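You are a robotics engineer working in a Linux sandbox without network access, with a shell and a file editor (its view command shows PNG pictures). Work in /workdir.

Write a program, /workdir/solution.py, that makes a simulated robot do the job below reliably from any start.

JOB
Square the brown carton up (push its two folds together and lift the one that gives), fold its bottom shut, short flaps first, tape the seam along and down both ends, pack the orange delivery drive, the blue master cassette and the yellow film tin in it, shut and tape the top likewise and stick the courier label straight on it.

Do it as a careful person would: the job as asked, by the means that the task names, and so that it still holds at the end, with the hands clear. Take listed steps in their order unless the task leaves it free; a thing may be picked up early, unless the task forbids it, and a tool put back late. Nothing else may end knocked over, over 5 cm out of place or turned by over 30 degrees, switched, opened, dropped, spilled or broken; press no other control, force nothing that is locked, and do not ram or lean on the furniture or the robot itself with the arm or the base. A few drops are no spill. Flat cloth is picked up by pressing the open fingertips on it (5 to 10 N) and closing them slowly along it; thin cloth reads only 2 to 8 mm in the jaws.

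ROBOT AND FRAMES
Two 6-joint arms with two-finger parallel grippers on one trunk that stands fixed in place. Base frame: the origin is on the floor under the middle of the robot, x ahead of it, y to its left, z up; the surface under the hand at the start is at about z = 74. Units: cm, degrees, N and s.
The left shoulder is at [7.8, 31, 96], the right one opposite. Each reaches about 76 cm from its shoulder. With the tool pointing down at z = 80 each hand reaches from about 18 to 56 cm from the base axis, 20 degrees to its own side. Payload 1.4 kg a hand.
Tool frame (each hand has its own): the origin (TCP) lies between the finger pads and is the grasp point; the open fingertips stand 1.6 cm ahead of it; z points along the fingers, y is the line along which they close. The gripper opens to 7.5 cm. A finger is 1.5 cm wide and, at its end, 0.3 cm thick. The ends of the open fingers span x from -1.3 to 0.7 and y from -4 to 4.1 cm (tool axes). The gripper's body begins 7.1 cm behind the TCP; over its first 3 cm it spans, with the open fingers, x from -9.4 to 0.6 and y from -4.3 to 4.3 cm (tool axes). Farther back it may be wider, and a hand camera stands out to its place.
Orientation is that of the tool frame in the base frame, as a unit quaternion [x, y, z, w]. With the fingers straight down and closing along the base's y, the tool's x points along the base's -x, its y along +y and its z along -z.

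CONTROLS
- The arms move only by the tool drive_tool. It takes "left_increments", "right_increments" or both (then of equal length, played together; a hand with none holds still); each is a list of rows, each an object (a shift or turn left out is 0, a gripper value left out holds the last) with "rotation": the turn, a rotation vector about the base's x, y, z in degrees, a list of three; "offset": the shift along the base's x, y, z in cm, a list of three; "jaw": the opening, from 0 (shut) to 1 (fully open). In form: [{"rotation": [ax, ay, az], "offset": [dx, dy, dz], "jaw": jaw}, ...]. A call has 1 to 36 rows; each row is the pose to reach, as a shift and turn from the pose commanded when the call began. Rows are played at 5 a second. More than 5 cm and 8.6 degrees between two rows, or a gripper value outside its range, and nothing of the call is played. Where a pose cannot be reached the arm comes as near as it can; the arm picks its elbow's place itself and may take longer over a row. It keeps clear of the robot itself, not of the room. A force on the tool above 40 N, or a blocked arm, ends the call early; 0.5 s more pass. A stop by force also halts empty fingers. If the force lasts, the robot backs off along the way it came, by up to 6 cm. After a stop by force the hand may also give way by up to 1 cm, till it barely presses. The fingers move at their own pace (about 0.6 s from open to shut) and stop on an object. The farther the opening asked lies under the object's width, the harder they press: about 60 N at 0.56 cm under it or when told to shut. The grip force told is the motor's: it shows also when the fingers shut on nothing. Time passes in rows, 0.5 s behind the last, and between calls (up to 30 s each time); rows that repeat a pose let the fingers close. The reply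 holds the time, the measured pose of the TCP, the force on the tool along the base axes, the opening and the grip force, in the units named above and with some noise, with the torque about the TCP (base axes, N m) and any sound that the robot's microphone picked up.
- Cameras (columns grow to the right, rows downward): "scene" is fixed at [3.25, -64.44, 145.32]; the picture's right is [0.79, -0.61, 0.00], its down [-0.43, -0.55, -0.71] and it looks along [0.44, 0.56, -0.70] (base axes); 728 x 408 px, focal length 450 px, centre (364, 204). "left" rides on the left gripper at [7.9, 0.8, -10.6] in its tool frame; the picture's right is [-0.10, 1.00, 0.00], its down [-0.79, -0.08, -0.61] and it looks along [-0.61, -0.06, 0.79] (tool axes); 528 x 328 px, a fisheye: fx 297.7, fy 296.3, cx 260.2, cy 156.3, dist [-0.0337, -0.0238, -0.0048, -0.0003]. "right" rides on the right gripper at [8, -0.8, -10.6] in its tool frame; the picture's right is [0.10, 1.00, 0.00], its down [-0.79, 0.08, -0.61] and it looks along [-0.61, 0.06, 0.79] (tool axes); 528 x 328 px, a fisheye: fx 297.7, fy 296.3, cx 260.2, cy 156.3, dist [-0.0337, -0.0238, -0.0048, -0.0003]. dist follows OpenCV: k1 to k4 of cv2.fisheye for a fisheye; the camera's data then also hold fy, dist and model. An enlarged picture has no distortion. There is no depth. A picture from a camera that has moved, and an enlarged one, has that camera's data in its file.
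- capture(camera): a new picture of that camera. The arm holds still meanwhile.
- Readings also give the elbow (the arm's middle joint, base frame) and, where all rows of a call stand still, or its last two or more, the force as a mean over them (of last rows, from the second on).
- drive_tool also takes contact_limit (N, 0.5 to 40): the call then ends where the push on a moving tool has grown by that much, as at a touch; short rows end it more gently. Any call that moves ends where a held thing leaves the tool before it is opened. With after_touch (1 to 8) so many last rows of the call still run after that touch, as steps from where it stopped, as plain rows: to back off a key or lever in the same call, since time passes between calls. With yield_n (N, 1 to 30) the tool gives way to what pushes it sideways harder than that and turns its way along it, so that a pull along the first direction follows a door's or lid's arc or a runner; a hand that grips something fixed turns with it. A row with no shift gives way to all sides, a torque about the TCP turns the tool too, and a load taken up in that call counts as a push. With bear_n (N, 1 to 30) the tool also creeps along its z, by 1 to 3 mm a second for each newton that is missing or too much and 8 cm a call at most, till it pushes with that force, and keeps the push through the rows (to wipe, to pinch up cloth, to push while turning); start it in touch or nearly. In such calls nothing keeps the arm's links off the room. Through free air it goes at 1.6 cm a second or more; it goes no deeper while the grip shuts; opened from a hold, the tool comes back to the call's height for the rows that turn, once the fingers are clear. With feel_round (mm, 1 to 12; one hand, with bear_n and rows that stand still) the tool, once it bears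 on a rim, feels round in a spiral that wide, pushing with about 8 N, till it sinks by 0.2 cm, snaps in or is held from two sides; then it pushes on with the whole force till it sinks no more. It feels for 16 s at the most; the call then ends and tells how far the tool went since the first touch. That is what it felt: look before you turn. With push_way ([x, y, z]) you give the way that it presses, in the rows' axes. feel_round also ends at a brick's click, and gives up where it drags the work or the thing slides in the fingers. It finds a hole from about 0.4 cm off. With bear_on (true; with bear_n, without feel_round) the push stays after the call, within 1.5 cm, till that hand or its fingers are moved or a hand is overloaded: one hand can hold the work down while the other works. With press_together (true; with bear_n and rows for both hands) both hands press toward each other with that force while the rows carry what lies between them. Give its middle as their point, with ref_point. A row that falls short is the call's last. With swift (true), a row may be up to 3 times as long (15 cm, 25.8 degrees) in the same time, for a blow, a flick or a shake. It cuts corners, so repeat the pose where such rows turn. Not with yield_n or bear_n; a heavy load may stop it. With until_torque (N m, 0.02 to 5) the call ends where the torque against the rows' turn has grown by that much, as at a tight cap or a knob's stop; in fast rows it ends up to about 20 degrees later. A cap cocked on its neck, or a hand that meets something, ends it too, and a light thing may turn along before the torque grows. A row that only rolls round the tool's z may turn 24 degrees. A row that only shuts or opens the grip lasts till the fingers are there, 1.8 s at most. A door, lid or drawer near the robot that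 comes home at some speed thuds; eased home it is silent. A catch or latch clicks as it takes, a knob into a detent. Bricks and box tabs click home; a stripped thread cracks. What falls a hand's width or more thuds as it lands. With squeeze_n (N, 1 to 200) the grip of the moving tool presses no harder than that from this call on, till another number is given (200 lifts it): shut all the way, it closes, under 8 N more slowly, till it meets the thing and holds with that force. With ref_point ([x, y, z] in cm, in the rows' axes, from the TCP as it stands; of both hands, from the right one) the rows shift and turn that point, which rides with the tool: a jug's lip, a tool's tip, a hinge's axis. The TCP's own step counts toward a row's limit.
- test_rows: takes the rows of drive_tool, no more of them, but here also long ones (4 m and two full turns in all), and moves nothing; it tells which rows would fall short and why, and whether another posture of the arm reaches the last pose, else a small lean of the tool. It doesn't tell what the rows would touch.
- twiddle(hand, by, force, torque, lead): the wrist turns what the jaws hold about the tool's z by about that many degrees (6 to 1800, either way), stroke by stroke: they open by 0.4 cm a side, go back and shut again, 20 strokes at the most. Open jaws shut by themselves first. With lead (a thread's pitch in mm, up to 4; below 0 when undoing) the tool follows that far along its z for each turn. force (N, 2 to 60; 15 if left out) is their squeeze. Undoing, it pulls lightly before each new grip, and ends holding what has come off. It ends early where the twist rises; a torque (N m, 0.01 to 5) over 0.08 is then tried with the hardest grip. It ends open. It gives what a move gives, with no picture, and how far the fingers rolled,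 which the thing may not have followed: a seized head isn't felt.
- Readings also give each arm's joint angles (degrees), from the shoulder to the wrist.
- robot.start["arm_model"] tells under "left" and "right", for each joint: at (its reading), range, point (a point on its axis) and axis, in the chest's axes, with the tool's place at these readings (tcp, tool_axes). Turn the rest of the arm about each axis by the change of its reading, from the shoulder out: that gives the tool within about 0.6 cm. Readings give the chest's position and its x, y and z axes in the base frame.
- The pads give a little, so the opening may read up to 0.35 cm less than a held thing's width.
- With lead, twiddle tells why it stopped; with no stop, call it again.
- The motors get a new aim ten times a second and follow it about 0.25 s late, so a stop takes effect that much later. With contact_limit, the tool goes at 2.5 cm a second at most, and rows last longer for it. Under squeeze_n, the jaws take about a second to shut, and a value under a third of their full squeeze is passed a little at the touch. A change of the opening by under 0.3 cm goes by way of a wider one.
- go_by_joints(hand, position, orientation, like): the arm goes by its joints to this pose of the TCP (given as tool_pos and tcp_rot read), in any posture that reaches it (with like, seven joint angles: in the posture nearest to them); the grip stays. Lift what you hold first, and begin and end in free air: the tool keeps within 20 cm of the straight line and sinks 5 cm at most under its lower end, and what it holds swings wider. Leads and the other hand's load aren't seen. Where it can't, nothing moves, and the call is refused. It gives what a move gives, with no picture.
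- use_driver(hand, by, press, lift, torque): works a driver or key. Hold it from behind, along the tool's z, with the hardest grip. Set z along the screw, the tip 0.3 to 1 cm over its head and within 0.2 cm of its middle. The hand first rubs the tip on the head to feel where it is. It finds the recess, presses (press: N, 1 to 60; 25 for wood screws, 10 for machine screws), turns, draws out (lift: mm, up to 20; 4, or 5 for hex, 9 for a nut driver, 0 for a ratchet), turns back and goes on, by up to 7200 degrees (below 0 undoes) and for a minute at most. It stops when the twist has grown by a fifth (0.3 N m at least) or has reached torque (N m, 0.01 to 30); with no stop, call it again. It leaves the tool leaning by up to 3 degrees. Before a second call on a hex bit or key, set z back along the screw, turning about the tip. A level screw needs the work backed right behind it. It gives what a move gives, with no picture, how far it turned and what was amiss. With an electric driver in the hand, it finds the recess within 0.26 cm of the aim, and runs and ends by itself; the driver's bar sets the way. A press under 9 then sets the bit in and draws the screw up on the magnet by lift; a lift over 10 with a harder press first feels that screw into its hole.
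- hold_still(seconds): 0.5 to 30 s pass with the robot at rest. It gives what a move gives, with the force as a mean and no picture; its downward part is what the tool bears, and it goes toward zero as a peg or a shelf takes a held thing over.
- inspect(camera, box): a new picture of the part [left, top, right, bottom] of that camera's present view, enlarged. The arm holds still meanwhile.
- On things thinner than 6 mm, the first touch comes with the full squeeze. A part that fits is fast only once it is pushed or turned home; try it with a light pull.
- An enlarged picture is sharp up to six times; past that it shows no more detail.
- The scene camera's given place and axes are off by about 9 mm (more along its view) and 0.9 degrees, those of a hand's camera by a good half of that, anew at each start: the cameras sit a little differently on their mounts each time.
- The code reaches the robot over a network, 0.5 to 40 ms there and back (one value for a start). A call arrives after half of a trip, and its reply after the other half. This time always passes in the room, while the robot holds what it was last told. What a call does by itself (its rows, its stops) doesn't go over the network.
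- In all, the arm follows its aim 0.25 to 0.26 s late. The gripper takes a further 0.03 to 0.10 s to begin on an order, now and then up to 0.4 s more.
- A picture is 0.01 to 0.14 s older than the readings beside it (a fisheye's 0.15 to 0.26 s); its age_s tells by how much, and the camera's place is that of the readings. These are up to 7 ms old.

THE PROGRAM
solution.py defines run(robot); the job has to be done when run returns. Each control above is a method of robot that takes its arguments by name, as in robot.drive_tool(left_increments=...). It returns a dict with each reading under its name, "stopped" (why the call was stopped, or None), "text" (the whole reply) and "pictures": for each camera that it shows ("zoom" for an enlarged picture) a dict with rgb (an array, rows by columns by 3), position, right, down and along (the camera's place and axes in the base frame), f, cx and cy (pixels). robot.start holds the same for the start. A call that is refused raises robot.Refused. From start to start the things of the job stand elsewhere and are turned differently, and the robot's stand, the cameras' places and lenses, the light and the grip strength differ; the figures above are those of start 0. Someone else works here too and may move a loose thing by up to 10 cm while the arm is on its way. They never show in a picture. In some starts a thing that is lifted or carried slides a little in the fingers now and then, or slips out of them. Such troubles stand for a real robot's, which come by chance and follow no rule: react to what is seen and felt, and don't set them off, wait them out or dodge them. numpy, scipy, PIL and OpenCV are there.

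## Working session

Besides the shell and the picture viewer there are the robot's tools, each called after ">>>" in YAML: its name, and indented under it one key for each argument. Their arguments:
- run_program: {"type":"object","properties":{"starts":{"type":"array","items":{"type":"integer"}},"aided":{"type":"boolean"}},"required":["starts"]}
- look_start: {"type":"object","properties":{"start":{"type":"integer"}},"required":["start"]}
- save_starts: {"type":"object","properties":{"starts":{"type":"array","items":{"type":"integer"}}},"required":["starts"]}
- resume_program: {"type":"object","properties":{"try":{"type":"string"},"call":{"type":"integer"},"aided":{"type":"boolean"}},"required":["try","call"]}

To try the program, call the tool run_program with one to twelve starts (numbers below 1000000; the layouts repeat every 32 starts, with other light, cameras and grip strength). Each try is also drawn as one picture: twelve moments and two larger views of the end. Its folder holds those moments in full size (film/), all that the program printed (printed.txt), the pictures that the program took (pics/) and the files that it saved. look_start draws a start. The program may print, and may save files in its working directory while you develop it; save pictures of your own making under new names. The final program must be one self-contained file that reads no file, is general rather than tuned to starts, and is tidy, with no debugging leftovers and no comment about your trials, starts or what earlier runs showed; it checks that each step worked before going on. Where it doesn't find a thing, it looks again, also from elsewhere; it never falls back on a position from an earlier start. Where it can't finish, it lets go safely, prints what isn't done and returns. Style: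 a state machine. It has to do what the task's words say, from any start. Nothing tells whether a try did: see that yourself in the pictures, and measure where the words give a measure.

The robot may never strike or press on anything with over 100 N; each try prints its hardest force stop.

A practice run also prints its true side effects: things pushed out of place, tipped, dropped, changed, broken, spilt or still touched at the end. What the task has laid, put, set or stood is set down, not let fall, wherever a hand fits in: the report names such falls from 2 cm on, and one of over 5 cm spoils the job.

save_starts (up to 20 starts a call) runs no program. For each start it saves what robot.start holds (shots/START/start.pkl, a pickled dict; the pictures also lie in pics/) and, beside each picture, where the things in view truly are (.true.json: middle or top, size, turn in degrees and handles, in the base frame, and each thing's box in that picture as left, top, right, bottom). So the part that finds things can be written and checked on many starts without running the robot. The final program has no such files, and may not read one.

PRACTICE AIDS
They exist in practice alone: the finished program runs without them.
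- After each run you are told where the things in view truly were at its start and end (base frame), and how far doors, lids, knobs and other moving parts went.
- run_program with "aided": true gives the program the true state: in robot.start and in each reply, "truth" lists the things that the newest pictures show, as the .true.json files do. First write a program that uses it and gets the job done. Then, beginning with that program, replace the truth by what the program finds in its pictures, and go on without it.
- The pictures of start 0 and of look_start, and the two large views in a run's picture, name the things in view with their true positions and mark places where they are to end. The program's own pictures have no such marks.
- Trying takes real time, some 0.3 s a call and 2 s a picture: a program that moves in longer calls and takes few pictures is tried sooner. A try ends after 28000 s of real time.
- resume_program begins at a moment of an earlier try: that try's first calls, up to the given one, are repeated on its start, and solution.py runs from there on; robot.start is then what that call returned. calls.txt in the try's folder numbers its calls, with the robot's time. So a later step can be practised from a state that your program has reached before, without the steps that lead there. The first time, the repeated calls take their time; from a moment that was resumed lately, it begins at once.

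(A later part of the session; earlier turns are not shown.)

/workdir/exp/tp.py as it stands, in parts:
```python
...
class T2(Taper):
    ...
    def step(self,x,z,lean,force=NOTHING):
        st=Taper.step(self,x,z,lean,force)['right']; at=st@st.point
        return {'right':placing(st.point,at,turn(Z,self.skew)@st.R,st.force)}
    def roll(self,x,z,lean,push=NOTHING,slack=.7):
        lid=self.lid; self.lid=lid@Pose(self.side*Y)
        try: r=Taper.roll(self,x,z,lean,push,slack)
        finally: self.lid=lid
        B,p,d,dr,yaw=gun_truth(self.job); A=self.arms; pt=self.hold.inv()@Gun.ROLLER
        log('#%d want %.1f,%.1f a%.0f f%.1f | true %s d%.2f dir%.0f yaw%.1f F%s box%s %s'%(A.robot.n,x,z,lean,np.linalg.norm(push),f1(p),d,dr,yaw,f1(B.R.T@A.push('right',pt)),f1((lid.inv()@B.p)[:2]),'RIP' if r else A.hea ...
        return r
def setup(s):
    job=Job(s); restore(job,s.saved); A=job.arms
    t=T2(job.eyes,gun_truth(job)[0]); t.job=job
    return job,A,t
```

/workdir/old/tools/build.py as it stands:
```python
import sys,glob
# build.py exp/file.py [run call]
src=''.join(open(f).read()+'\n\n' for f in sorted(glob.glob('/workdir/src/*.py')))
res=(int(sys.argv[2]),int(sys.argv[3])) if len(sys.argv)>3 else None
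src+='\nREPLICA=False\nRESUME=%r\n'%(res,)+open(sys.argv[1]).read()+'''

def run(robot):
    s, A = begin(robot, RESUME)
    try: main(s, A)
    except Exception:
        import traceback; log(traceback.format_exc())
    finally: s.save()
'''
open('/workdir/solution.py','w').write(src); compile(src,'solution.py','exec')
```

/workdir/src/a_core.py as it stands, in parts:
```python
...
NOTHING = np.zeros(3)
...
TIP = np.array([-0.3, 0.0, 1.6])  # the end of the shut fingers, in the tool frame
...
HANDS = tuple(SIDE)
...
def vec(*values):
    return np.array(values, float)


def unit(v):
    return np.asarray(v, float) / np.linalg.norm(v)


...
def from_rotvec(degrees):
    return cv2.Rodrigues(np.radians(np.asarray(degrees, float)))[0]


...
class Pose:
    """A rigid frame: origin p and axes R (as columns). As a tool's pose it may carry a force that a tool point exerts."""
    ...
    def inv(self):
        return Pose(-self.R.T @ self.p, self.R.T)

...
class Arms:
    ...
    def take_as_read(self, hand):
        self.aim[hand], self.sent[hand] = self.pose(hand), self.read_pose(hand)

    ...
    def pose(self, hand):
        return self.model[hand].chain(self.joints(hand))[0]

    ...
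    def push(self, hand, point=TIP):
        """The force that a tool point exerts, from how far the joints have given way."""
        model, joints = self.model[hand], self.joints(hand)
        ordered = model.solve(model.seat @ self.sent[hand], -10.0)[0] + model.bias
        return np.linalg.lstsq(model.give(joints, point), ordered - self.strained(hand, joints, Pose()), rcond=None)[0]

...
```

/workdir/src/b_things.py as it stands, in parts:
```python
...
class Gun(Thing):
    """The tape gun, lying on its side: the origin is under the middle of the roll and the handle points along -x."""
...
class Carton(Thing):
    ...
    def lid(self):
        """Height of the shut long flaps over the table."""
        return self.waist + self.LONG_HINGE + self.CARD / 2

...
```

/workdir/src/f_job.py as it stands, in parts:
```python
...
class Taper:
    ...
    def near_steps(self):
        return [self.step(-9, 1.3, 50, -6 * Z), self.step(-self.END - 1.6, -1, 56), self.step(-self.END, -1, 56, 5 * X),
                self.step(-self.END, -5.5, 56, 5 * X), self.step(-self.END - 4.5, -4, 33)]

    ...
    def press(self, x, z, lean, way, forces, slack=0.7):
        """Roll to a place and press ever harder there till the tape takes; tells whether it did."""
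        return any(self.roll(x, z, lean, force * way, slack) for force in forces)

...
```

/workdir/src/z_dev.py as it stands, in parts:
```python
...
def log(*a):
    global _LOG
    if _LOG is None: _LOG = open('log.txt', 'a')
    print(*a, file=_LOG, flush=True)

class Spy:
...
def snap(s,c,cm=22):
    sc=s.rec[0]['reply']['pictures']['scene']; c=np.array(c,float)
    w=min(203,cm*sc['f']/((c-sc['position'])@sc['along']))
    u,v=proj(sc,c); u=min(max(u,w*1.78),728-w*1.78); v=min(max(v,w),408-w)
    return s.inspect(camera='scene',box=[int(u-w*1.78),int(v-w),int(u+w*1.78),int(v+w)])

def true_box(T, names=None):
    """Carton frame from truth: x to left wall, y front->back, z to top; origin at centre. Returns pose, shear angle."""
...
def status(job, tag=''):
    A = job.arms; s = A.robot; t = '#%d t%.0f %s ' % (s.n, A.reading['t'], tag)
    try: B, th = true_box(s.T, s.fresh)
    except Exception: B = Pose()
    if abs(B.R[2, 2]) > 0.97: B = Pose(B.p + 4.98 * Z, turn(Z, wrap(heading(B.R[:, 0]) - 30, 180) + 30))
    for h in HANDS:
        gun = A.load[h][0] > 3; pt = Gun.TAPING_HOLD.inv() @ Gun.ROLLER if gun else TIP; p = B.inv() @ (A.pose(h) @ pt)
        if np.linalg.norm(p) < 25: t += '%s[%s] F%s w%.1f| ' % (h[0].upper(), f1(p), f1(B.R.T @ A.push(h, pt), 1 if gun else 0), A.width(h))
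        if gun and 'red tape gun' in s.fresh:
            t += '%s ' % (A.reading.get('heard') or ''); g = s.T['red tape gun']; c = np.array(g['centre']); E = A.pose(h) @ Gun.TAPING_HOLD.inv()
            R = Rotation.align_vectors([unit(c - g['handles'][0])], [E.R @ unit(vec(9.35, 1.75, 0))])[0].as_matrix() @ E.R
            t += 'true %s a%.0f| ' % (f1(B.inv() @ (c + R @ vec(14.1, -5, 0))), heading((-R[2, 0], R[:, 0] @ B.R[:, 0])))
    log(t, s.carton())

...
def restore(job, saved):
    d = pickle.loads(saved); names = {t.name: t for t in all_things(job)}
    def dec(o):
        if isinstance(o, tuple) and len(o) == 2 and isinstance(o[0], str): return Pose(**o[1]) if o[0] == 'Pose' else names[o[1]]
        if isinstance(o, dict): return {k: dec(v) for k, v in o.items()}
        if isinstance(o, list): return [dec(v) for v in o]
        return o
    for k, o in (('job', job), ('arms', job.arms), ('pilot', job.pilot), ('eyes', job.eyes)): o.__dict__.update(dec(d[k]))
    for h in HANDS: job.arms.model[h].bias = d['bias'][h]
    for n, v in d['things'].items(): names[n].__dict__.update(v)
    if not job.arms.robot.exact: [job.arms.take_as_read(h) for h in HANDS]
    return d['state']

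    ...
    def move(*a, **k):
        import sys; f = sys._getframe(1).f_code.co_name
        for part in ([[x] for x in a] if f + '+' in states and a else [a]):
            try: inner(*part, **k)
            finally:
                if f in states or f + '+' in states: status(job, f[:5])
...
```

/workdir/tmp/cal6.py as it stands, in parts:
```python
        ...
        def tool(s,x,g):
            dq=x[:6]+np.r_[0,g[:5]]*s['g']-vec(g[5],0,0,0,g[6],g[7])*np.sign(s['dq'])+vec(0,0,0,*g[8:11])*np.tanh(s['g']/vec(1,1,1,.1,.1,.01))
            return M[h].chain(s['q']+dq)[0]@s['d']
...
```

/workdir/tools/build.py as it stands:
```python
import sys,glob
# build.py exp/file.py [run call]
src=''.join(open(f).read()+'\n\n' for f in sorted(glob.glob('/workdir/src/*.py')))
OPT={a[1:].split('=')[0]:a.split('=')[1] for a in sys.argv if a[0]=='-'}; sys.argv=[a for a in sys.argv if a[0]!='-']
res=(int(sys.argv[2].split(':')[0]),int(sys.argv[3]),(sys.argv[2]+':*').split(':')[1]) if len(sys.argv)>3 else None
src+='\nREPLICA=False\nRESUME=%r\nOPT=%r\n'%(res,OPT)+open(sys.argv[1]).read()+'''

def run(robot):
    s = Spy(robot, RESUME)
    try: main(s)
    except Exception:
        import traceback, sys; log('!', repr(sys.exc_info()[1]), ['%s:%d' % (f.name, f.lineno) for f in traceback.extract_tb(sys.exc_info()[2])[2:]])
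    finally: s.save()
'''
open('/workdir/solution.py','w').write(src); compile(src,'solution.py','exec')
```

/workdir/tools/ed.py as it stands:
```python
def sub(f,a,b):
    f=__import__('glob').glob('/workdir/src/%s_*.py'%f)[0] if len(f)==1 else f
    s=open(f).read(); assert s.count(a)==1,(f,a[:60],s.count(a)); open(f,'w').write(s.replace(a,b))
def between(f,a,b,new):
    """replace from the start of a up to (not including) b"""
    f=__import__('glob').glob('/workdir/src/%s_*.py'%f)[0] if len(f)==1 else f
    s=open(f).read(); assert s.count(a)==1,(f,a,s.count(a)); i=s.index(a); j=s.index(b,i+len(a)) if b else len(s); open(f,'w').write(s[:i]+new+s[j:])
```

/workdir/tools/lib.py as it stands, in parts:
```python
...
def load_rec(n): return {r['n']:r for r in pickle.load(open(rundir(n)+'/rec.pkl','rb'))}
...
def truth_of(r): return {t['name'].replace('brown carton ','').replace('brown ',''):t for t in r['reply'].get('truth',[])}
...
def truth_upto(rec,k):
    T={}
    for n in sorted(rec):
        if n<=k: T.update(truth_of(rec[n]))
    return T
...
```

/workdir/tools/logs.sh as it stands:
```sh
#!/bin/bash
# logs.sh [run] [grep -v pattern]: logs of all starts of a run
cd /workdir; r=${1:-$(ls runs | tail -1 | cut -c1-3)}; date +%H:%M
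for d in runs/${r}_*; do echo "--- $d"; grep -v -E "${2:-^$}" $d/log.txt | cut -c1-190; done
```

```bash
cd /workdir && python3 - <<'E'
import sys; sys.path.insert(0,'tools')
from ed import *
sub('z','''    if not job.arms.robot.exact: [job.arms.take_as_read(h) for h in HANDS]
''','''    A = job.arms
    if not A.robot.exact:
        rec = A.robot.rec
        for r in rec[max(k for k, r in enumerate(rec) if 'state' in r) + 1:]:
            for h in HANDS:
                if h + '_increments' in r['args']:
                    row, y = r['args'][h + '_increments'][-1], r['reply']; A.sent[h] = Pose(A.sent[h].p + row['offset'], from_rotvec(row['rotation']) @ A.sent[h].R)
                    if y['stopped']: A.sent[h] = Pose(y[h + '_tool_pos'], Rotation.from_quat(y[h + '_tcp_rot']).as_matrix())
        for h in HANDS:
            pt = Gun.TAPING_HOLD.inv() @ Gun.ROLLER if A.load[h][0] > 3 else TIP; P = A.pose(h); A.aim[h] = Pose(P.p, P.R, A.push(h, pt), pt)
''')
E
cat > exp/x.py <<'E'
exec(open('/workdir/exp/tp.py').read())
def main(s):
    job,A,t=setup(s); e=-11.6
    # no hop: try rolling straight down
    t.side=.3
    for z in (-1.5,-2.5,-3.2): 
        try:
            if t.roll(e-.5,z,56,4.5*X,2.0): break
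        except Trouble as x: log(x)
    t.trim=NOTHING
    t.roll(e-.4,-1.0,56,slack=3); t.roll(e-.4,-2.7,56,slack=3)
    if not t.press(e-.5,-3,56,X,(2,4,5,6,7,8),2.0):
        t.side=-.6; t.trim=NOTHING; t.roll(e-.4,-2.7,56,slack=3); t.press(e-.5,-3,56,X,(2,4,6,8),2.0)
    for z,f in ((-3.3,3),(-4,3),(-4.8,3),(-5,4),(-5,5),(-5,6),(-5,7)):
        if t.roll(e-.5,z,56,f*X,2.0): break
E
python3 tools/build.py exp/x.py 60:2 238
```

```text
(no output)
```

>>> resume_program:
  try: "060_start2"
  call: 238
  aided: true

```text
start 2: the program ran to its end; ended at 332 s after 20 calls; force stops 0; side effects: cc carton back bottom is still touched; cc gun is still touched; picture: runs/061_start2/film.png
truly, at the start (base frame, cm): brown carton middle [39.4, -21.0, 74.2], turned -83.0 degrees; orange delivery drive middle [31.7, -2.7, 75.0], turned -84.0 degrees; brown carton inside top [35.2, -21.5, 80.8], turned -83.0 degrees; blue master cassette middle [40.3, -2.5, 74.8], turned -101.0 degrees; yellow film tin middle [49.2, -4.3, 75.0], turned 149.0 degrees; courier label middle [57.5, 8.2, 81.5], turned -79.0 degrees; brown carton left bottom flap middle [31.3, -18.4, 74.8], turned to 0.0 degrees (shut 90.0, open 0.0); brown carton front bottom flap middle [31.3, -22.0, 74.2], turned to 0.0 degrees (shut 90.0, open 0.0); brown carton left wall middle [39.0, -17.5, 74.8], turned to 2.0 degrees (shut 90.0, open 0.0); brown carton back bottom flap middle [32.8, -34.9, 75.0], turned to 0.0 degrees (shut 90.0, open 0.0); brown carton left top flap middle [46.7, -16.6, 74.8], turned to 0.0 degrees (shut 90.0, open 0.0); brown carton back wall middle [40.9, -33.9, 75.0], turned to 178.0 degrees (shut 90.0, open 0.0); brown carton front top flap middle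 [47.5, -20.1, 74.2], turned to 0.0 degrees (shut 90.0, open 0.0); yellow t-shirt middle [47.8, 46.3, 77.2], its own corners (two of the hem, then the upper outer ends) [[45.4, 43.6, 74.1], [46.4, 49.4, 74.1], [44.9, 55.4, 74.1], [52.4, 41.6, 74.1]], the middle of its top edge [49.0, 48.0, 79.8], 20% lying open; brown carton back top flap middle [49.0, -33.0, 75.0], turned to 0.0 degrees (shut 90.0, open 0.0); carton leaflet middle [71.7, -25.0, 87.3], turned -88.0 degrees
truly, at the end (base frame, cm): brown carton middle [38.8, -9.1, 85.4], turned -28.0 degrees; orange delivery drive middle [32.0, 44.7, 75.0], turned -66.0 degrees; brown carton inside top [42.0, -3.2, 89.6], turned -28.0 degrees; blue master cassette middle [44.3, 34.2, 74.8], turned -61.0 degrees; yellow film tin middle [49.8, 26.3, 75.0], turned -180.0 degrees; courier label middle [57.5, 8.2, 81.5], turned -79.0 degrees; brown carton back bottom flap middle [44.2, -0.5, 90.2], turned to 90.7 degrees (shut 90.0, open 0.0); brown carton back wall middle [45.7, 2.4, 85.4], turned to 93.0 degrees (shut 90.0, open 0.0); brown carton front bottom flap middle [40.4, -6.1, 90.2], turned to 90.6 degrees (shut 90.0, open 0.0); red tape gun middle [24.0, 6.8, 96.8], turned -31.0 degrees; brown carton left bottom flap middle [36.1, -0.2, 89.2], turned to 100.9 degrees (shut 90.0, open 0.0); brown carton left wall middle [33.3, 1.5, 85.4], turned to 87.0 degrees (shut 90.0, open 0.0); brown carton back top flap middle [45.7, 2.4, 77.3], turned to 0.2 degrees (shut 90.0, open 0.0); brown carton left top flap middle [33.3, 1.5, 77.6], turned to 0.0 degrees (shut 90.0, open 0.0); brown carton front top flap middle [38.9, -9.0, 77.3], turned to 1.4 degrees (shut 90.0, open 0.0); label feeder middle [60.8, 8.8,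 77.7], turned -79.0 degrees
truly, parts that move: brown carton left bottom flap turns from 90 (shut) to 0 (open) degrees: 0 at the start, 0 to 158.5 on the way, 100.9 at the end; brown carton front bottom flap turns from 90 (shut) to 0 (open) degrees: 0 at the start, -2.4 to 90.8 on the way, 90.6 at the end; brown carton left wall turns from 90 (shut) to 0 (open) degrees: 2 at the start, 2 to 104.3 on the way, 87 at the end; brown carton back bottom flap turns from 90 (shut) to 0 (open) degrees: 0 at the start, -3.3 to 90.9 on the way, 90.7 at the end; brown carton left top flap turns from 90 (shut) to 0 (open) degrees: 0 at the start, 0 to 0 on the way, 0 at the end; brown carton back wall turns from 90 (shut) to 0 (open) degrees: 178 at the start, 75.7 to 178 on the way, 93 at the end; brown carton front top flap turns from 90 (shut) to 0 (open) degrees: 0 at the start, -1.6 to 1.9 on the way, 1.4 at the end; brown carton back top flap turns from 90 (shut) to 0 (open) degrees: 0 at the start, -0.2 to 3.5 on the way, 0.2 at the end
```

```bash
cd /workdir && tools/logs.sh
```

```text
08:13
--- runs/061_start2
#239 want -12.1,-1.5 a56 f4.5 | true -11.8,0.4,-1.0 d1.43 dir32 yaw2.3 F2.8,-0.8,-0.1 box0.0,-0.0 
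#240 want -12.1,-2.5 a56 f4.5 | true -11.7,0.2,-1.0 d1.35 dir32 yaw1.5 F3.6,0.3,-4.2 box-0.0,0.0 
#244 want -12.1,-3.2 a56 f4.5 | true -11.6,0.5,-0.8 d1.28 dir31 yaw1.8 F4.6,0.8,-5.9 box-0.0,0.0 
#245 want -12.0,-1.0 a56 f0.0 | true -12.2,0.4,-0.9 d1.91 dir33 yaw2.2 F-0.2,-0.2,-0.5 box0.0,-0.0 
#246 want -12.0,-2.7 a56 f0.0 | true -12.6,0.6,-2.3 d2.23 dir34 yaw2.2 F1.0,0.7,-1.4 box0.0,-0.0 
#247 want -12.1,-3.0 a56 f2.0 | true -12.0,-0.1,-3.0 d1.63 dir33 yaw1.6 F1.5,1.2,-1.1 box0.0,-0.0 
#248 want -12.1,-3.0 a56 f4.0 | true -11.7,-0.2,-3.2 d1.37 dir32 yaw1.7 F2.7,0.8,-1.9 box0.0,-0.0 
#249 want -12.1,-3.0 a56 f5.0 | true -11.8,-0.4,-3.4 d1.41 dir33 yaw1.3 F3.7,1.1,-1.7 box0.0,-0.0 
#250 want -12.1,-3.0 a56 f6.0 | true -11.8,-0.4,-3.4 d1.41 dir33 yaw1.3 F4.7,1.2,-1.7 box0.0,-0.0 
#251 want -12.1,-3.0 a56 f7.0 | true -11.9,-0.4,-3.4 d1.51 dir33 yaw1.0 F5.5,1.0,-1.6 box0.0,-0.0 RIP
#252 want -12.1,-3.3 a56 f3.0 | true -11.9,-0.3,-4.0 d1.52 dir33 yaw1.4 F1.3,0.8,-1.1 box0.0,-0.0 
#253 want -12.1,-4.0 a56 f3.0 | true -11.9,-0.3,-4.3 d1.52 dir33 yaw1.4 F2.0,1.7,-1.4 box0.0,-0.0 
#254 want -12.1,-4.8 a56 f3.0 | true -11.8,-0.4,-5.3 d1.46 dir33 yaw1.5 F1.8,1.6,-1.2 box0.0,-0.0 
#255 want -12.1,-5.0 a56 f4.0 | true -11.7,-0.3,-5.4 d1.38 dir33 yaw1.4 F2.3,1.0,-1.2 box0.0,-0.0 
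#256 want -12.1,-5.0 a56 f5.0 | true -11.7,-0.3,-5.4 d1.38 dir33 yaw1.4 F3.3,1.0,-1.3 box0.0,-0.0 
#257 want -12.1,-5.0 a56 f6.0 | true -11.7,-0.3,-5.4 d1.38 dir33 yaw1.3 F4.1,0.6,-1.5 box0.0,-0.0 
#258 want -12.1,-5.0 a56 f7.0 | true -11.7,-0.3,-5.4 d1.38 dir33 yaw1.3 F5.0,0.6,-1.3 box0.0,-0.0 
```

```bash
cd /workdir && cat > tmp/t4.py <<'E'
import sys; sys.path.insert(0,'tools')
from play import *
def tr(run,st,a,b):
    rec=load_rec((run,st)); out=[]
    for k in range(a,b+1):
        r=rec.get(k)
        if not r or r['name']!='drive_tool' or 'red tape gun' not in truth_of(r): continue
        y=r['reply']; T=truth_upto(rec,k); g=T['red tape gun']; c=np.array(g['centre']); tool=Rotation.from_quat(y['right_tcp_rot']).as_matrix()
        B,th=true_box(T); d=unit(c-g['handles'][0]); gy=tool[:,1]*np.sign(tool[:,1]@d)
        R=Rotation.align_vectors([d,gy],[unit(vec(9.35,1.75,0)),Y],[99,1])[0].as_matrix(); p=B.inv()@(c+R@vec(14.1,-5,0))
        z=-p[2]-4.98
        if abs(p[0])<12 and z<1.5 and abs(p[1])<4: out.append('%.1f,%.1f,%.1f%s'%(-p[0],p[1],z,'*' if y.get('heard') else ''))
    print(run,st,' | '.join(out))
for a in eval(sys.argv[1]): tr(*a)
E
python3 tmp/t4.py "[(40,7,100,137),(58,11,190,230),(60,2,200,240),(30,7,122,140)]"; ls runs/060_start2/my | tail -22 | tr '\n' ' '
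```

```text
40 7 -11.8,-0.3,-4.7 | -11.6,-0.2,-4.5 | -11.6,-0.2,-4.5 | -11.6,-0.2,-4.6* | -11.6,-0.1,-3.4 | -11.6,-0.1,-3.1 | -11.7,-0.2,-1.8 | -11.7,-0.2,0.0 | -11.3,-0.6,0.6* | -7.7,-0.4,1.4 | -7.0,-0.5,1.3 | -4.9,-0.1,1.4* | -5.1,-0.2,1.3 | -5.1,-0.2,1.3 | -2.0,-0.2,1.3* | 0.9,-0.4,1.4* | 3.6,0.0,1.4* | 5.2,0.1,1.5* | 6.1,-0.1,1.4 | 7.3,-0.4,1.5* | 8.9,-2.0,1.4* | 8.9,-2.2,1.4 | 8.9,-1.1,1.4 | 11.5,-1.3,0.9 | 11.8,-1.6,-1.3*
58 11 11.7,-0.7,-5.4 | 11.7,-0.7,-5.0 | 11.6,-0.7,-3.4 | 11.7,-0.7,-1.5 | 11.6,-0.6,-0.9 | 11.6,-0.5,-0.4 | 9.4,-0.5,1.2* | 9.1,-0.6,1.2 | 8.4,-0.2,1.2 | 7.8,-0.4,1.3* | 5.1,-0.2,1.2 | 5.2,-0.2,1.2 | 5.2,-0.3,1.2 | 2.7,-0.4,1.3* | 1.1,-0.3,1.3* | -0.8,-0.1,1.2* | -2.7,-0.0,1.2* | -4.8,-0.3,1.2* | -6.8,-0.2,1.2* | -8.1,-0.3,1.3* | -8.2,-0.4,1.3
60 2 11.7,0.5,-4.9 | 11.8,0.3,-4.8* | 11.8,0.4,-2.4 | 11.6,0.3,-2.4 | 11.5,0.1,-1.5* | 11.8,0.3,-0.4 | 11.2,1.2,0.8 | 8.9,-0.3,1.2* | 8.9,-0.2,1.2 | 8.9,-0.0,1.2 | 8.6,0.4,1.1 | 7.9,0.8,1.2* | 4.9,0.8,1.2 | 4.6,0.6,1.2 | 4.9,0.7,1.2 | 4.8,0.7,1.2 | 3.4,0.9,1.2* | 1.0,0.6,1.2* | -0.9,0.9,1.2* | -3.0,0.7,1.2* | -4.8,0.8,1.2* | -6.9,0.6,1.1* | -8.6,0.4,1.1* | -8.6,0.4,1.1 | -11.6,0.4,-0.8 | -11.6,0.7,-0.9*
30 7 -5.1,-0.2,1.3 | -5.1,-0.2,1.3 | -4.9,-0.2,1.4 | -3.1,-0.1,1.3* | -1.9,0.1,1.4* | 2.6,1.4,1.4 | 3.1,1.2,1.4 | 5.2,1.0,1.4 | 11.0,-2.4,1.2 | 11.9,-3.6,-0.0 | 12.0,-3.5,-0.6 | 11.8,-3.6,-0.4
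170_scene.png 180_right.png 183_right.png 192_right.png 195_right.png 202_scene.png 203_left.png 204_right.png 262_left.png 263_right.png 265_scene.png 266_scene.png 275_left.png 276_right.png 278_scene.png 279_scene.png 290_left.png 291_right.png 293_scene.png 297_left.png 300_left.png 309_scene.png 
```

```bash
cd /workdir && python3 tools/mont.py tmp/a.png runs/060_start2/my/{262_left,263_right,266_scene,203_left}.png -c 2 -s 1.2 2>&1 | tail -1; cat tools/mont.py | head -20
```

```text
import sys,cv2,numpy as np
def mont(files,out,cols=2,scale=1.0,crop=None,label=True):
    ims=[]
    for f in files:
        im=cv2.imread(f) if isinstance(f,str) else f
        if crop: im=im[crop[1]:crop[3],crop[0]:crop[2]]
        im=cv2.resize(im,None,fx=scale,fy=scale,interpolation=cv2.INTER_CUBIC if scale>1 else cv2.INTER_AREA)
        if label and isinstance(f,str): cv2.putText(im,f[-28:],(3,12),0,0.4,(0,255,255),1)
        ims.append(im)
    h=max(i.shape[0] for i in ims);w=max(i.shape[1] for i in ims)
    rows=(len(ims)+cols-1)//cols
    M=np.zeros((rows*h,cols*w,3),np.uint8)
    for k,i in enumerate(ims):
        M[k//cols*h:k//cols*h+i.shape[0],k%cols*w:k%cols*w+i.shape[1]]=i
    cv2.imwrite(out,M)
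if __name__=='__main__':
    import argparse
    a=argparse.ArgumentParser();a.add_argument('out');a.add_argument('files',nargs='+');a.add_argument('-c',type=int,default=2);a.add_argument('-s',type=float,default=1);a.add_argument('--crop',type=int,nargs=4)
    a=a.parse_args();mont(a.files,a.out,a.c,a.s,a.crop)
```

View /workdir/tmp/a.png

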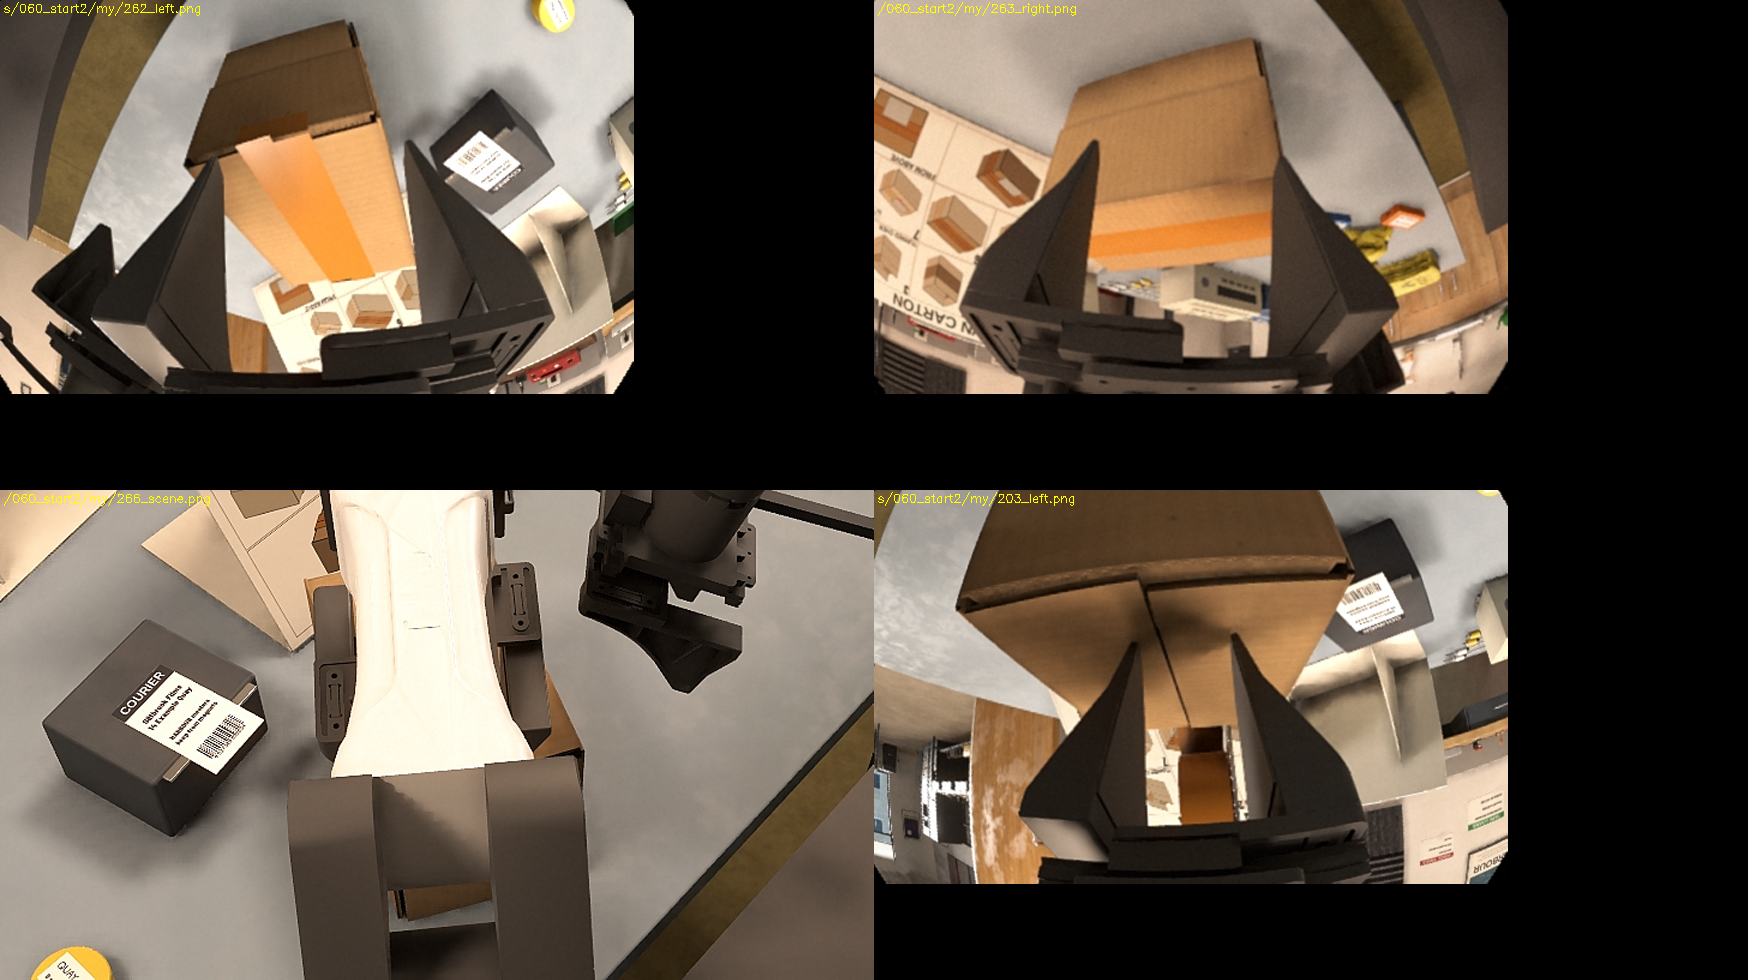

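```bash
cd /workdir && cat > exp/x.py <<'E'
exec(open('/workdir/exp/tp.py').read())
def main(s):
    job,A,t=setup(s); e=-11.6
    t.side=.3
    t.roll(e-.4,-1.0,56,slack=3); t.roll(e-.4,-2.4,56,slack=3)
    t.press(e+.4,-2.4,56,X,(1,2,3,4,5,6,7,8,9),2.0)
    for z,f in ((-2.8,7),(-3.2,7),(-3.6,7),(-4,7),(-4.4,7),(-4.8,7),(-5.2,7),(-5.2,8),(-5.2,9),(-5.8,8),(-6.4,8)):
        t.roll(e+.4,z,56,f*X,2.0)
    for lean in (48,42,37,32):
        t.roll(e-.5,-5.4,lean,3*X,3.0)
        if A.heard[-1]=='snap': break
    A.move(t.near_steps()[-1],speed=6); A.move(t.step(e-6,8,33)); snap(s,t.lid@vec(-10,0,-3),12)
E
python3 tools/build.py exp/x.py 60:2 238
```

```text
(no output)
```

>>> resume_program:
  try: "060_start2"
  call: 238
  aided: true

```text
start 2: the program ran to its end; ended at 337 s after 25 calls; force stops 0; side effects: cc carton back bottom is still touched; cc gun is still touched; picture: runs/062_start2/film.png
truly, at the start (base frame, cm): brown carton middle [39.4, -21.0, 74.2], turned -83.0 degrees; orange delivery drive middle [31.7, -2.7, 75.0], turned -84.0 degrees; brown carton inside top [35.2, -21.5, 80.8], turned -83.0 degrees; blue master cassette middle [40.3, -2.5, 74.8], turned -101.0 degrees; yellow film tin middle [49.2, -4.3, 75.0], turned 149.0 degrees; courier label middle [57.5, 8.2, 81.5], turned -79.0 degrees; brown carton left bottom flap middle [31.3, -18.4, 74.8], turned to 0.0 degrees (shut 90.0, open 0.0); brown carton front bottom flap middle [31.3, -22.0, 74.2], turned to 0.0 degrees (shut 90.0, open 0.0); brown carton left wall middle [39.0, -17.5, 74.8], turned to 2.0 degrees (shut 90.0, open 0.0); brown carton back bottom flap middle [32.8, -34.9, 75.0], turned to 0.0 degrees (shut 90.0, open 0.0); brown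 carton left top flap middle [46.7, -16.6, 74.8], turned to 0.0 degrees (shut 90.0, open 0.0); brown carton back wall middle [40.9, -33.9, 75.0], turned to 178.0 degrees (shut 90.0, open 0.0); brown carton front top flap middle [47.5, -20.1, 74.2], turned to 0.0 degrees (shut 90.0, open 0.0); yellow t-shirt middle [47.8, 46.3, 77.2], its own corners (two of the hem, then the upper outer ends) [[45.4, 43.6, 74.1], [46.4, 49.4, 74.1], [44.9, 55.4, 74.1], [52.4, 41.6, 74.1]], the middle of its top edge [49.0, 48.0, 79.8], 20% lying open; brown carton back top flap middle [49.0, -33.0, 75.0], turned to 0.0 degrees (shut 90.0, open 0.0); carton leaflet middle [71.7, -25.0, 87.3], turned -88.0 degrees
truly, at the end (base frame, cm): brown carton middle [39.5, -9.5, 85.4], turned -26.0 degrees; orange delivery drive middle [32.0, 44.7, 75.0], turned -66.0 degrees; brown carton inside top [42.4, -3.4, 89.6], turned -26.0 degrees; blue master cassette middle [44.3, 34.2, 74.8], turned -61.0 degrees; yellow film tin middle [49.8, 26.3, 75.0], turned -180.0 degrees; courier label middle [57.5, 8.2, 81.5], turned -79.0 degrees; brown carton back bottom flap middle [44.5, -0.7, 90.2], turned to 90.7 degrees (shut 90.0, open 0.0); brown carton back wall middle [45.9, 2.3, 85.4], turned to 93.0 degrees (shut 90.0, open 0.0); brown carton front bottom flap middle [40.9, -6.5, 90.2], turned to 90.6 degrees (shut 90.0, open 0.0); red tape gun middle [23.4, 7.1, 113.2], turned -28.0 degrees; brown carton left bottom flap middle [36.4, -0.7, 89.2], turned to 99.9 degrees (shut 90.0, open 0.0); brown carton left wall middle [33.5, 0.9, 85.4], turned to 87.0 degrees (shut 90.0, open 0.0); brown carton back top flap middle [45.9, 2.3, 77.3], turned to 0.2 degrees (shut 90.0, open 0.0); brown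 carton left top flap middle [33.5, 0.9, 77.6], turned to 0.0 degrees (shut 90.0, open 0.0); brown carton front top flap middle [39.5, -9.4, 77.3], turned to 1.2 degrees (shut 90.0, open 0.0); label feeder middle [60.8, 8.8, 77.7], turned -79.0 degrees
truly, parts that move: brown carton left bottom flap turns from 90 (shut) to 0 (open) degrees: 0 at the start, 0 to 102 on the way, 99.9 at the end; brown carton front bottom flap turns from 90 (shut) to 0 (open) degrees: 0 at the start, 0 to 90.7 on the way, 90.6 at the end; brown carton left wall turns from 90 (shut) to 0 (open) degrees: 2 at the start, 2 to 87 on the way, 87 at the end; brown carton back bottom flap turns from 90 (shut) to 0 (open) degrees: 0 at the start, 0 to 90.7 on the way, 90.7 at the end; brown carton left top flap turns from 90 (shut) to 0 (open) degrees: 0 at the start, 0 to 0 on the way, 0 at the end; brown carton back wall turns from 90 (shut) to 0 (open) degrees: 178 at the start, 93 to 178 on the way, 93 at the end; brown carton front top flap turns from 90 (shut) to 0 (open) degrees: 0 at the start, 0 to 1.2 on the way, 1.2 at the end; brown carton back top flap turns from 90 (shut) to 0 (open) degrees: 0 at the start, 0 to 0.3 on the way, 0.2 at the end
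```

```bash
cd /workdir && tools/logs.sh; cp $(ls runs/062_start2/my/*scene.png | tail -1) tmp/a.png
```

```text
08:15
--- runs/062_start2
#239 want -12.0,-1.0 a56 f0.0 | true -11.9,0.8,-1.1 d1.59 dir33 yaw3.2 F-1.6,-1.4,0.4 box0.0,-0.0 
#240 want -12.0,-2.4 a56 f0.0 | true -12.6,1.0,-1.8 d2.34 dir34 yaw3.5 F0.7,0.5,-0.9 box0.0,-0.0 
#241 want -11.2,-2.4 a56 f1.0 | true -11.8,0.8,-2.6 d1.50 dir34 yaw3.3 F1.0,0.5,-1.3 box0.0,-0.0 
#242 want -11.2,-2.4 a56 f2.0 | true -11.7,0.6,-2.7 d1.42 dir33 yaw2.9 F2.3,1.1,-0.8 box0.0,-0.0 
#243 want -11.2,-2.4 a56 f3.0 | true -11.8,0.9,-2.7 d1.50 dir34 yaw3.5 F3.0,1.0,-0.9 box0.0,-0.0 
#244 want -11.2,-2.4 a56 f4.0 | true -11.7,0.9,-2.5 d1.42 dir34 yaw3.3 F3.4,0.6,-0.8 box0.0,-0.0 
#245 want -11.2,-2.4 a56 f5.0 | true -11.7,0.9,-2.5 d1.42 dir34 yaw3.2 F4.5,0.8,-0.9 box0.0,-0.0 RIP
#246 want -11.2,-2.8 a56 f7.0 | true -11.9,0.9,-2.7 d1.58 dir34 yaw2.8 F7.2,1.5,-1.6 box0.0,-0.0 
#247 want -11.2,-3.2 a56 f7.0 | true -11.8,0.8,-3.2 d1.49 dir34 yaw3.1 F6.7,0.8,-2.9 box0.0,-0.0 
#248 want -11.2,-3.6 a56 f7.0 | true -11.7,0.6,-3.6 d1.38 dir34 yaw2.4 F6.7,1.0,-2.9 box0.0,-0.0 
#249 want -11.2,-4.0 a56 f7.0 | true -11.9,0.8,-4.2 d1.58 dir34 yaw3.0 F6.6,1.0,-2.8 box0.0,-0.0 RIP
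#250 want -11.2,-4.4 a56 f7.0 | true -11.8,0.6,-4.4 d1.49 dir34 yaw2.4 F6.9,1.0,-3.1 box0.0,-0.0 
#251 want -11.2,-4.8 a56 f7.0 | true -11.9,0.8,-4.9 d1.58 dir34 yaw2.9 F6.7,0.9,-3.0 box0.0,-0.0 
#252 want -11.2,-5.2 a56 f7.0 | true -11.6,0.8,-5.1 d1.30 dir33 yaw2.7 F6.6,0.9,-2.9 box0.0,-0.0 
#253 want -11.2,-5.2 a56 f8.0 | true -11.7,0.8,-5.3 d1.42 dir34 yaw2.7 F7.6,0.9,-3.0 box0.0,-0.0 
#254 want -11.2,-5.2 a56 f9.0 | true -11.5,0.5,-5.4 d1.15 dir33 yaw1.0 F8.0,0.9,-2.3 box0.3,-0.1 
#255 want -11.2,-5.8 a56 f8.0 | true -11.3,0.6,-5.8 d1.02 dir32 yaw1.2 F7.5,1.2,-2.7 box0.3,-0.1 
#256 want -11.2,-6.4 a56 f8.0 | true -11.4,0.7,-6.3 d1.07 dir32 yaw1.2 F6.7,0.5,-2.5 box0.3,-0.1 
#257 want -12.1,-5.4 a48 f3.0 | true -11.5,-0.2,-6.6 d1.17 dir40 yaw1.0 F-1.1,-1.2,0.4 box0.3,-0.1 
#258 want -12.1,-5.4 a42 f3.0 | true -11.4,-0.2,-6.2 d1.05 dir45 yaw0.7 F-1.0,-1.5,0.3 box0.3,-0.1 
#259 want -12.1,-5.4 a37 f3.0 | true -11.4,-0.4,-6.4 d1.00 dir49 yaw0.8 F-0.7,-1.3,0.5 box0.3,-0.1 
#260 want -12.1,-5.4 a32 f3.0 | true -12.0,0.3,-6.0 d1.67 dir56 yaw1.4 F0.6,-0.7,-0.3 box0.3,-0.1 
  #262 heard: snap
```

View /workdir/tmp/a.png

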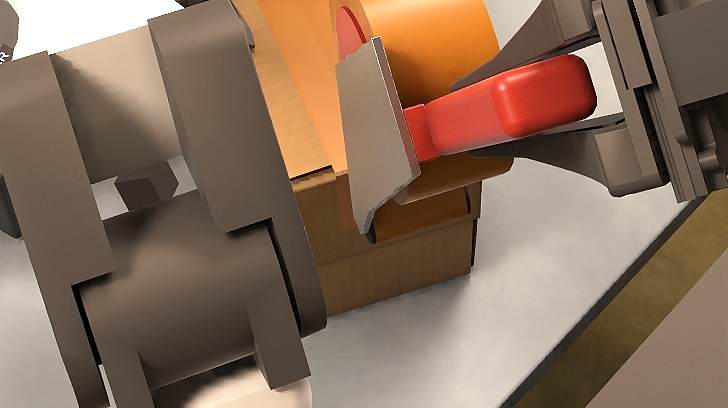

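```bash
cd /workdir
cat > exp/x.py <<'E'
exec(open('/workdir/exp/tp.py').read())
def main(s):
    job,A,t=setup(s); e=11.6
    t.roll(e+1.9,-5,5,slack=.35)
    t.press(e,-5,5,-X,(1,2,3,4,5,6,7))
    for z in (-4.2,-3.4,-2.6,-1.8,-1.2): t.roll(e,z,5,-7*X)
    t.roll(e,-.4,5,-2.5*X); t.roll(e,.2,5,-1.2*X); t.roll(e-1,1.9,7); t.roll(9.3,1.9,7,slack=.5); s.capture(camera='left')
    t.press(9.3,1.2,8,-Z,(1,2,3,4,5,6,7)); s.capture(camera='left')
    for x in (8.5,7.5,6.5,5.5,4.8,3.5):
        t.roll(x,1.5,np.interp(x,(-9,-5,1,9),(50,34,18,8)),-7*Z)
        if x in(7.5,4.8,3.5): s.capture(camera='left')
E
python3 tools/build.py exp/x.py 60:2 204
```

```text
(no output)
```

>>> resume_program:
  try: "060_start2"
  call: 204
  aided: true

```text
start 2: the program ran to its end; ended at 295 s after 27 calls; force stops 0; side effects: cc carton back bottom is still touched; cc carton front bottom is still touched; cc gun is still touched; picture: runs/063_start2/film.png
truly, at the start (base frame, cm): brown carton middle [39.4, -21.0, 74.2], turned -83.0 degrees; orange delivery drive middle [31.7, -2.7, 75.0], turned -84.0 degrees; brown carton inside top [35.2, -21.5, 80.8], turned -83.0 degrees; blue master cassette middle [40.3, -2.5, 74.8], turned -101.0 degrees; yellow film tin middle [49.2, -4.3, 75.0], turned 149.0 degrees; courier label middle [57.5, 8.2, 81.5], turned -79.0 degrees; brown carton left bottom flap middle [31.3, -18.4, 74.8], turned to 0.0 degrees (shut 90.0, open 0.0); brown carton front bottom flap middle [31.3, -22.0, 74.2], turned to 0.0 degrees (shut 90.0, open 0.0); brown carton left wall middle [39.0, -17.5, 74.8], turned to 2.0 degrees (shut 90.0, open 0.0); brown carton back bottom flap middle [32.8, -34.9, 75.0], turned to 0.0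 degrees (shut 90.0, open 0.0); brown carton left top flap middle [46.7, -16.6, 74.8], turned to 0.0 degrees (shut 90.0, open 0.0); brown carton back wall middle [40.9, -33.9, 75.0], turned to 178.0 degrees (shut 90.0, open 0.0); brown carton front top flap middle [47.5, -20.1, 74.2], turned to 0.0 degrees (shut 90.0, open 0.0); yellow t-shirt middle [47.8, 46.3, 77.2], its own corners (two of the hem, then the upper outer ends) [[45.4, 43.6, 74.1], [46.4, 49.4, 74.1], [44.9, 55.4, 74.1], [52.4, 41.6, 74.1]], the middle of its top edge [49.0, 48.0, 79.8], 20% lying open; brown carton back top flap middle [49.0, -33.0, 75.0], turned to 0.0 degrees (shut 90.0, open 0.0); carton leaflet middle [71.7, -25.0, 87.3], turned -88.0 degrees
truly, at the end (base frame, cm): brown carton middle [38.7, -8.9, 85.4], turned -29.0 degrees; brown carton inside top [41.9, -3.1, 89.6], turned -29.0 degrees; blue master cassette middle [44.3, 34.2, 74.8], turned -61.0 degrees; yellow film tin middle [49.8, 26.3, 75.0], turned -180.0 degrees; courier label middle [57.5, 8.2, 81.5], turned -79.0 degrees; brown carton left bottom flap middle [36.0, 0.0, 89.0], turned to 103.6 degrees (shut 90.0, open 0.0); brown carton back bottom flap middle [44.1, -0.4, 90.2], turned to 90.8 degrees (shut 90.0, open 0.0); brown carton left wall middle [33.3, 1.7, 85.4], turned to 86.9 degrees (shut 90.0, open 0.0); brown carton front bottom flap middle [40.3, -6.0, 90.2], turned to 90.8 degrees (shut 90.0, open 0.0); red tape gun middle [46.1, -5.1, 106.5], turned -32.0 degrees; brown carton back wall middle [45.7, 2.5, 85.4], turned to 93.1 degrees (shut 90.0, open 0.0); brown carton right bottom flap middle [48.4, -6.4, 89.1], turned to 102.6 degrees (shut 90.0, open 0.0); brown carton left top flap middle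 [33.3, 1.7, 77.6], turned to 0.0 degrees (shut 90.0, open 0.0); brown carton back top flap middle [45.7, 2.4, 77.3], turned to 0.5 degrees (shut 90.0, open 0.0); brown carton right wall middle [51.1, -8.1, 85.4], turned to 86.9 degrees (shut 90.0, open 0.0); label feeder middle [60.8, 8.8, 77.7], turned -79.0 degrees
truly, parts that move: brown carton left bottom flap turns from 90 (shut) to 0 (open) degrees: 0 at the start, 0 to 158.5 on the way, 103.6 at the end; brown carton front bottom flap turns from 90 (shut) to 0 (open) degrees: 0 at the start, -2.4 to 90.8 on the way, 90.8 at the end; brown carton left wall turns from 90 (shut) to 0 (open) degrees: 2 at the start, 2 to 104.3 on the way, 86.9 at the end; brown carton back bottom flap turns from 90 (shut) to 0 (open) degrees: 0 at the start, -3.3 to 90.9 on the way, 90.8 at the end; brown carton left top flap turns from 90 (shut) to 0 (open) degrees: 0 at the start, 0 to 0 on the way, 0 at the end; brown carton back wall turns from 90 (shut) to 0 (open) degrees: 178 at the start, 75.7 to 178 on the way, 93.1 at the end; brown carton front top flap turns from 90 (shut) to 0 (open) degrees: 0 at the start, -1.6 to 1.3 on the way, 1.2 at the end; brown carton back top flap turns from 90 (shut) to 0 (open) degrees: 0 at the start, 0 to 3.5 on the way, 0.5 at the end
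```

```bash
cd /workdir && tools/logs.sh | sed 's/ d-[0-9.]* dir[-0-9]* yaw[-0-9.]*//'; python3 tools/mont.py tmp/a.png runs/063_start2/my/*left.png -c 5 -s 2 --crop 200 110 360 290
```

```text
08:22
--- runs/063_start2
#206 want 13.5,-5.0 a5 f0.0 | true 12.9,0.1,-4.8 d2.58 dir-94 yaw-2.9 F-0.1,-0.3,0.1 box0.0,0.0 
#207 want 11.6,-5.0 a5 f1.0 | true 11.8,-0.2,-4.9 d1.43 dir-95 yaw-2.6 F-1.1,-0.1,0.0 box-0.0,-0.0 
#208 want 11.6,-5.0 a5 f2.0 | true 11.7,-0.1,-4.9 d1.35 dir-95 yaw-2.8 F-2.1,-0.1,-0.3 box-0.0,-0.0 
#209 want 11.6,-5.0 a5 f3.0 | true 11.7,-0.1,-4.9 d1.35 dir-95 yaw-2.8 F-3.1,0.4,-0.8 box-0.0,-0.0 
#210 want 11.6,-5.0 a5 f4.0 | true 11.6,-0.1,-4.8 d1.22 dir-95 yaw-2.7 F-4.0,0.6,-1.1 box-0.0,-0.0 RIP
#211 want 11.6,-4.2 a5 f7.0 | true 11.5,-0.1,-4.5 d1.18 dir-95 yaw-3.1 F-6.8,0.3,-0.2 box-0.0,-0.0 
#212 want 11.6,-3.4 a5 f7.0 | true 11.5,-0.2,-3.4 d1.17 dir-95 yaw-2.5 F-6.8,0.8,-0.6 box-0.0,-0.0 RIP
#213 want 11.6,-2.6 a5 f7.0 | true 11.6,-0.2,-2.7 d1.21 dir-95 yaw-2.4 F-6.9,0.4,0.0 box-0.0,-0.0 
#214 want 11.6,-1.8 a5 f7.0 | true 11.6,0.1,-1.6 d1.25 dir-95 yaw-2.8 F-6.8,0.8,-0.3 box-0.0,-0.0 RIP
#215 want 11.6,-1.2 a5 f7.0 | true 11.4,-0.1,-1.1 d1.09 dir-95 yaw-2.6 F-6.9,0.4,0.0 box-0.0,-0.0 
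#216 want 11.6,-0.4 a5 f2.5 | true 11.5,0.5,0.1 d1.14 dir-96 yaw-2.9 F-2.5,0.1,-0.3 box-0.0,-0.0 
#217 want 11.6,0.2 a5 f1.2 | true 10.8,0.5,0.9 d0.45 dir-94 yaw-3.3 F-0.8,0.3,-1.1 box-0.0,-0.0 
#218 want 10.6,1.9 a7 f0.0 | true 10.2,0.0,1.6 F-0.0,-0.6,0.5 box-0.0,-0.0 
#219 want 9.3,1.9 a7 f0.0 | true 8.5,-0.0,2.0 F-0.1,-0.5,0.2 box-0.0,-0.0 
#221 want 9.3,1.2 a8 f1.0 | true 8.6,-0.3,1.2 F0.1,-0.1,-1.4 box-0.0,-0.0 RIP
#223 want 8.5,1.5 a9 f7.0 | true 8.0,-0.4,1.2 F-0.3,-0.1,-6.2 box-0.0,-0.0 
#224 want 7.5,1.5 a10 f7.0 | true 7.6,0.2,1.2 F-0.5,-0.1,-5.3 box-0.0,-0.0 RIP
#226 want 6.5,1.5 a11 f7.0 | true 6.0,0.2,1.1 F-0.5,-0.3,-5.1 box-0.0,-0.0 RIP
#227 want 5.5,1.5 a12 f7.0 | true 4.9,0.3,1.2 F-0.6,-0.3,-5.3 box-0.0,-0.0 
#228 want 4.8,1.5 a13 f7.0 | true 4.5,0.2,1.1 F-0.7,-0.4,-5.2 box-0.0,-0.0 RIP
#230 want 3.5,1.5 a15 f7.0 | true 3.1,-0.0,1.2 F-0.5,-0.4,-5.6 box-0.0,-0.0 RIP
```

View /workdir/tmp/a.png

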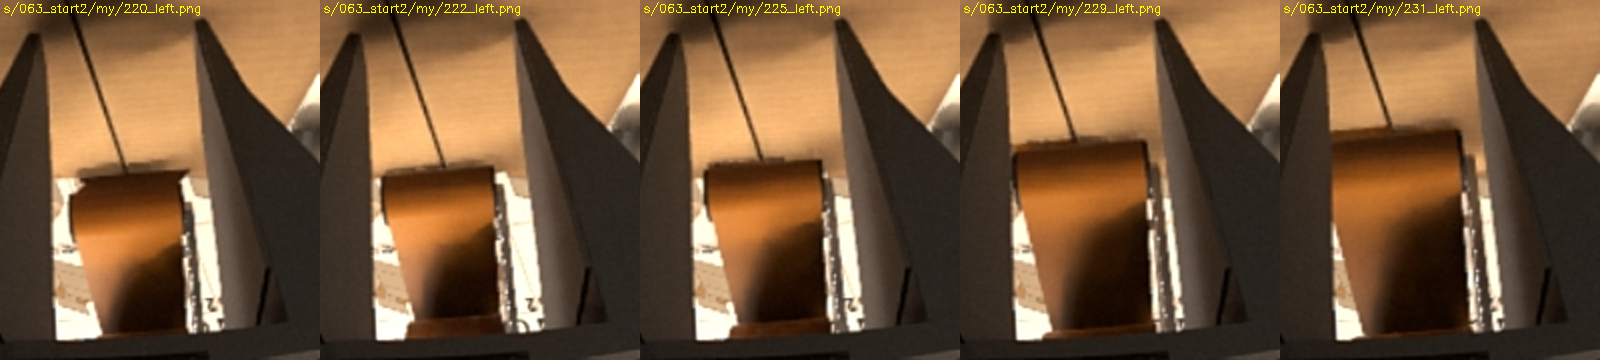

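```bash
cd /workdir && cat > exp/x.py <<'E'
exec(open('/workdir/exp/tp.py').read())
def main(s):
    job,A,t=setup(s); e=11.6
    t.roll(e+2.5,2.5,5,slack=3)
    for t.side in (2.4,2.0,1.7,1.4,1.1,.8):
        t.roll(9.5,2.4,8,slack=.3)
        if t.roll(9.5,1.3,8,-4*Z): break
    t.roll(8,1.5,9,-7*Z); t.roll(6.5,1.5,11,-7*Z)
    t.roll(6.5,2.4,11); t.side=-2.3; t.roll(6.5,2.4,11,slack=.3); t.roll(6.5,1.3,11,-4*Z); t.roll(4.8,1.5,13,-7*Z); t.roll(3.2,1.5,15,-7*Z)
    t.roll(3.2,2.4,15); t.side=0; t.roll(3.2,2.4,15,slack=.3); t.roll(3.2,1.3,15,-4*Z); t.roll(3.2,1.5,15,-7*Z)
    A.move(t.step(4,5,12)); s.capture(camera='left'); A.move(t.step(10,16,8)); s.capture(camera='left')
    t.trim=NOTHING; A.move(t.step(e+3,3,5),t.step(e+3,-5,5))
    t.roll(e+1.9,-5,5,slack=.35)
    t.press(e,-5,5,-X,(1,4,7))
    for z in (-3.2,-1.3): t.roll(e,z,5,-7*X)
    t.roll(e,-.4,5,-2.5*X); t.roll(e,.2,5,-1.2*X); t.roll(e-1,1.9,7)
    for x in (9.5,7.5,5.5,3.5): t.roll(x,1.5,np.interp(x,(-9,-5,1,9),(50,34,18,8)),-7*Z)
    A.move(t.step(4,5,12),t.step(10,16,8)); s.capture(camera='left')
E
python3 tools/build.py exp/x.py 60:2 204
```

```text
(no output)
```

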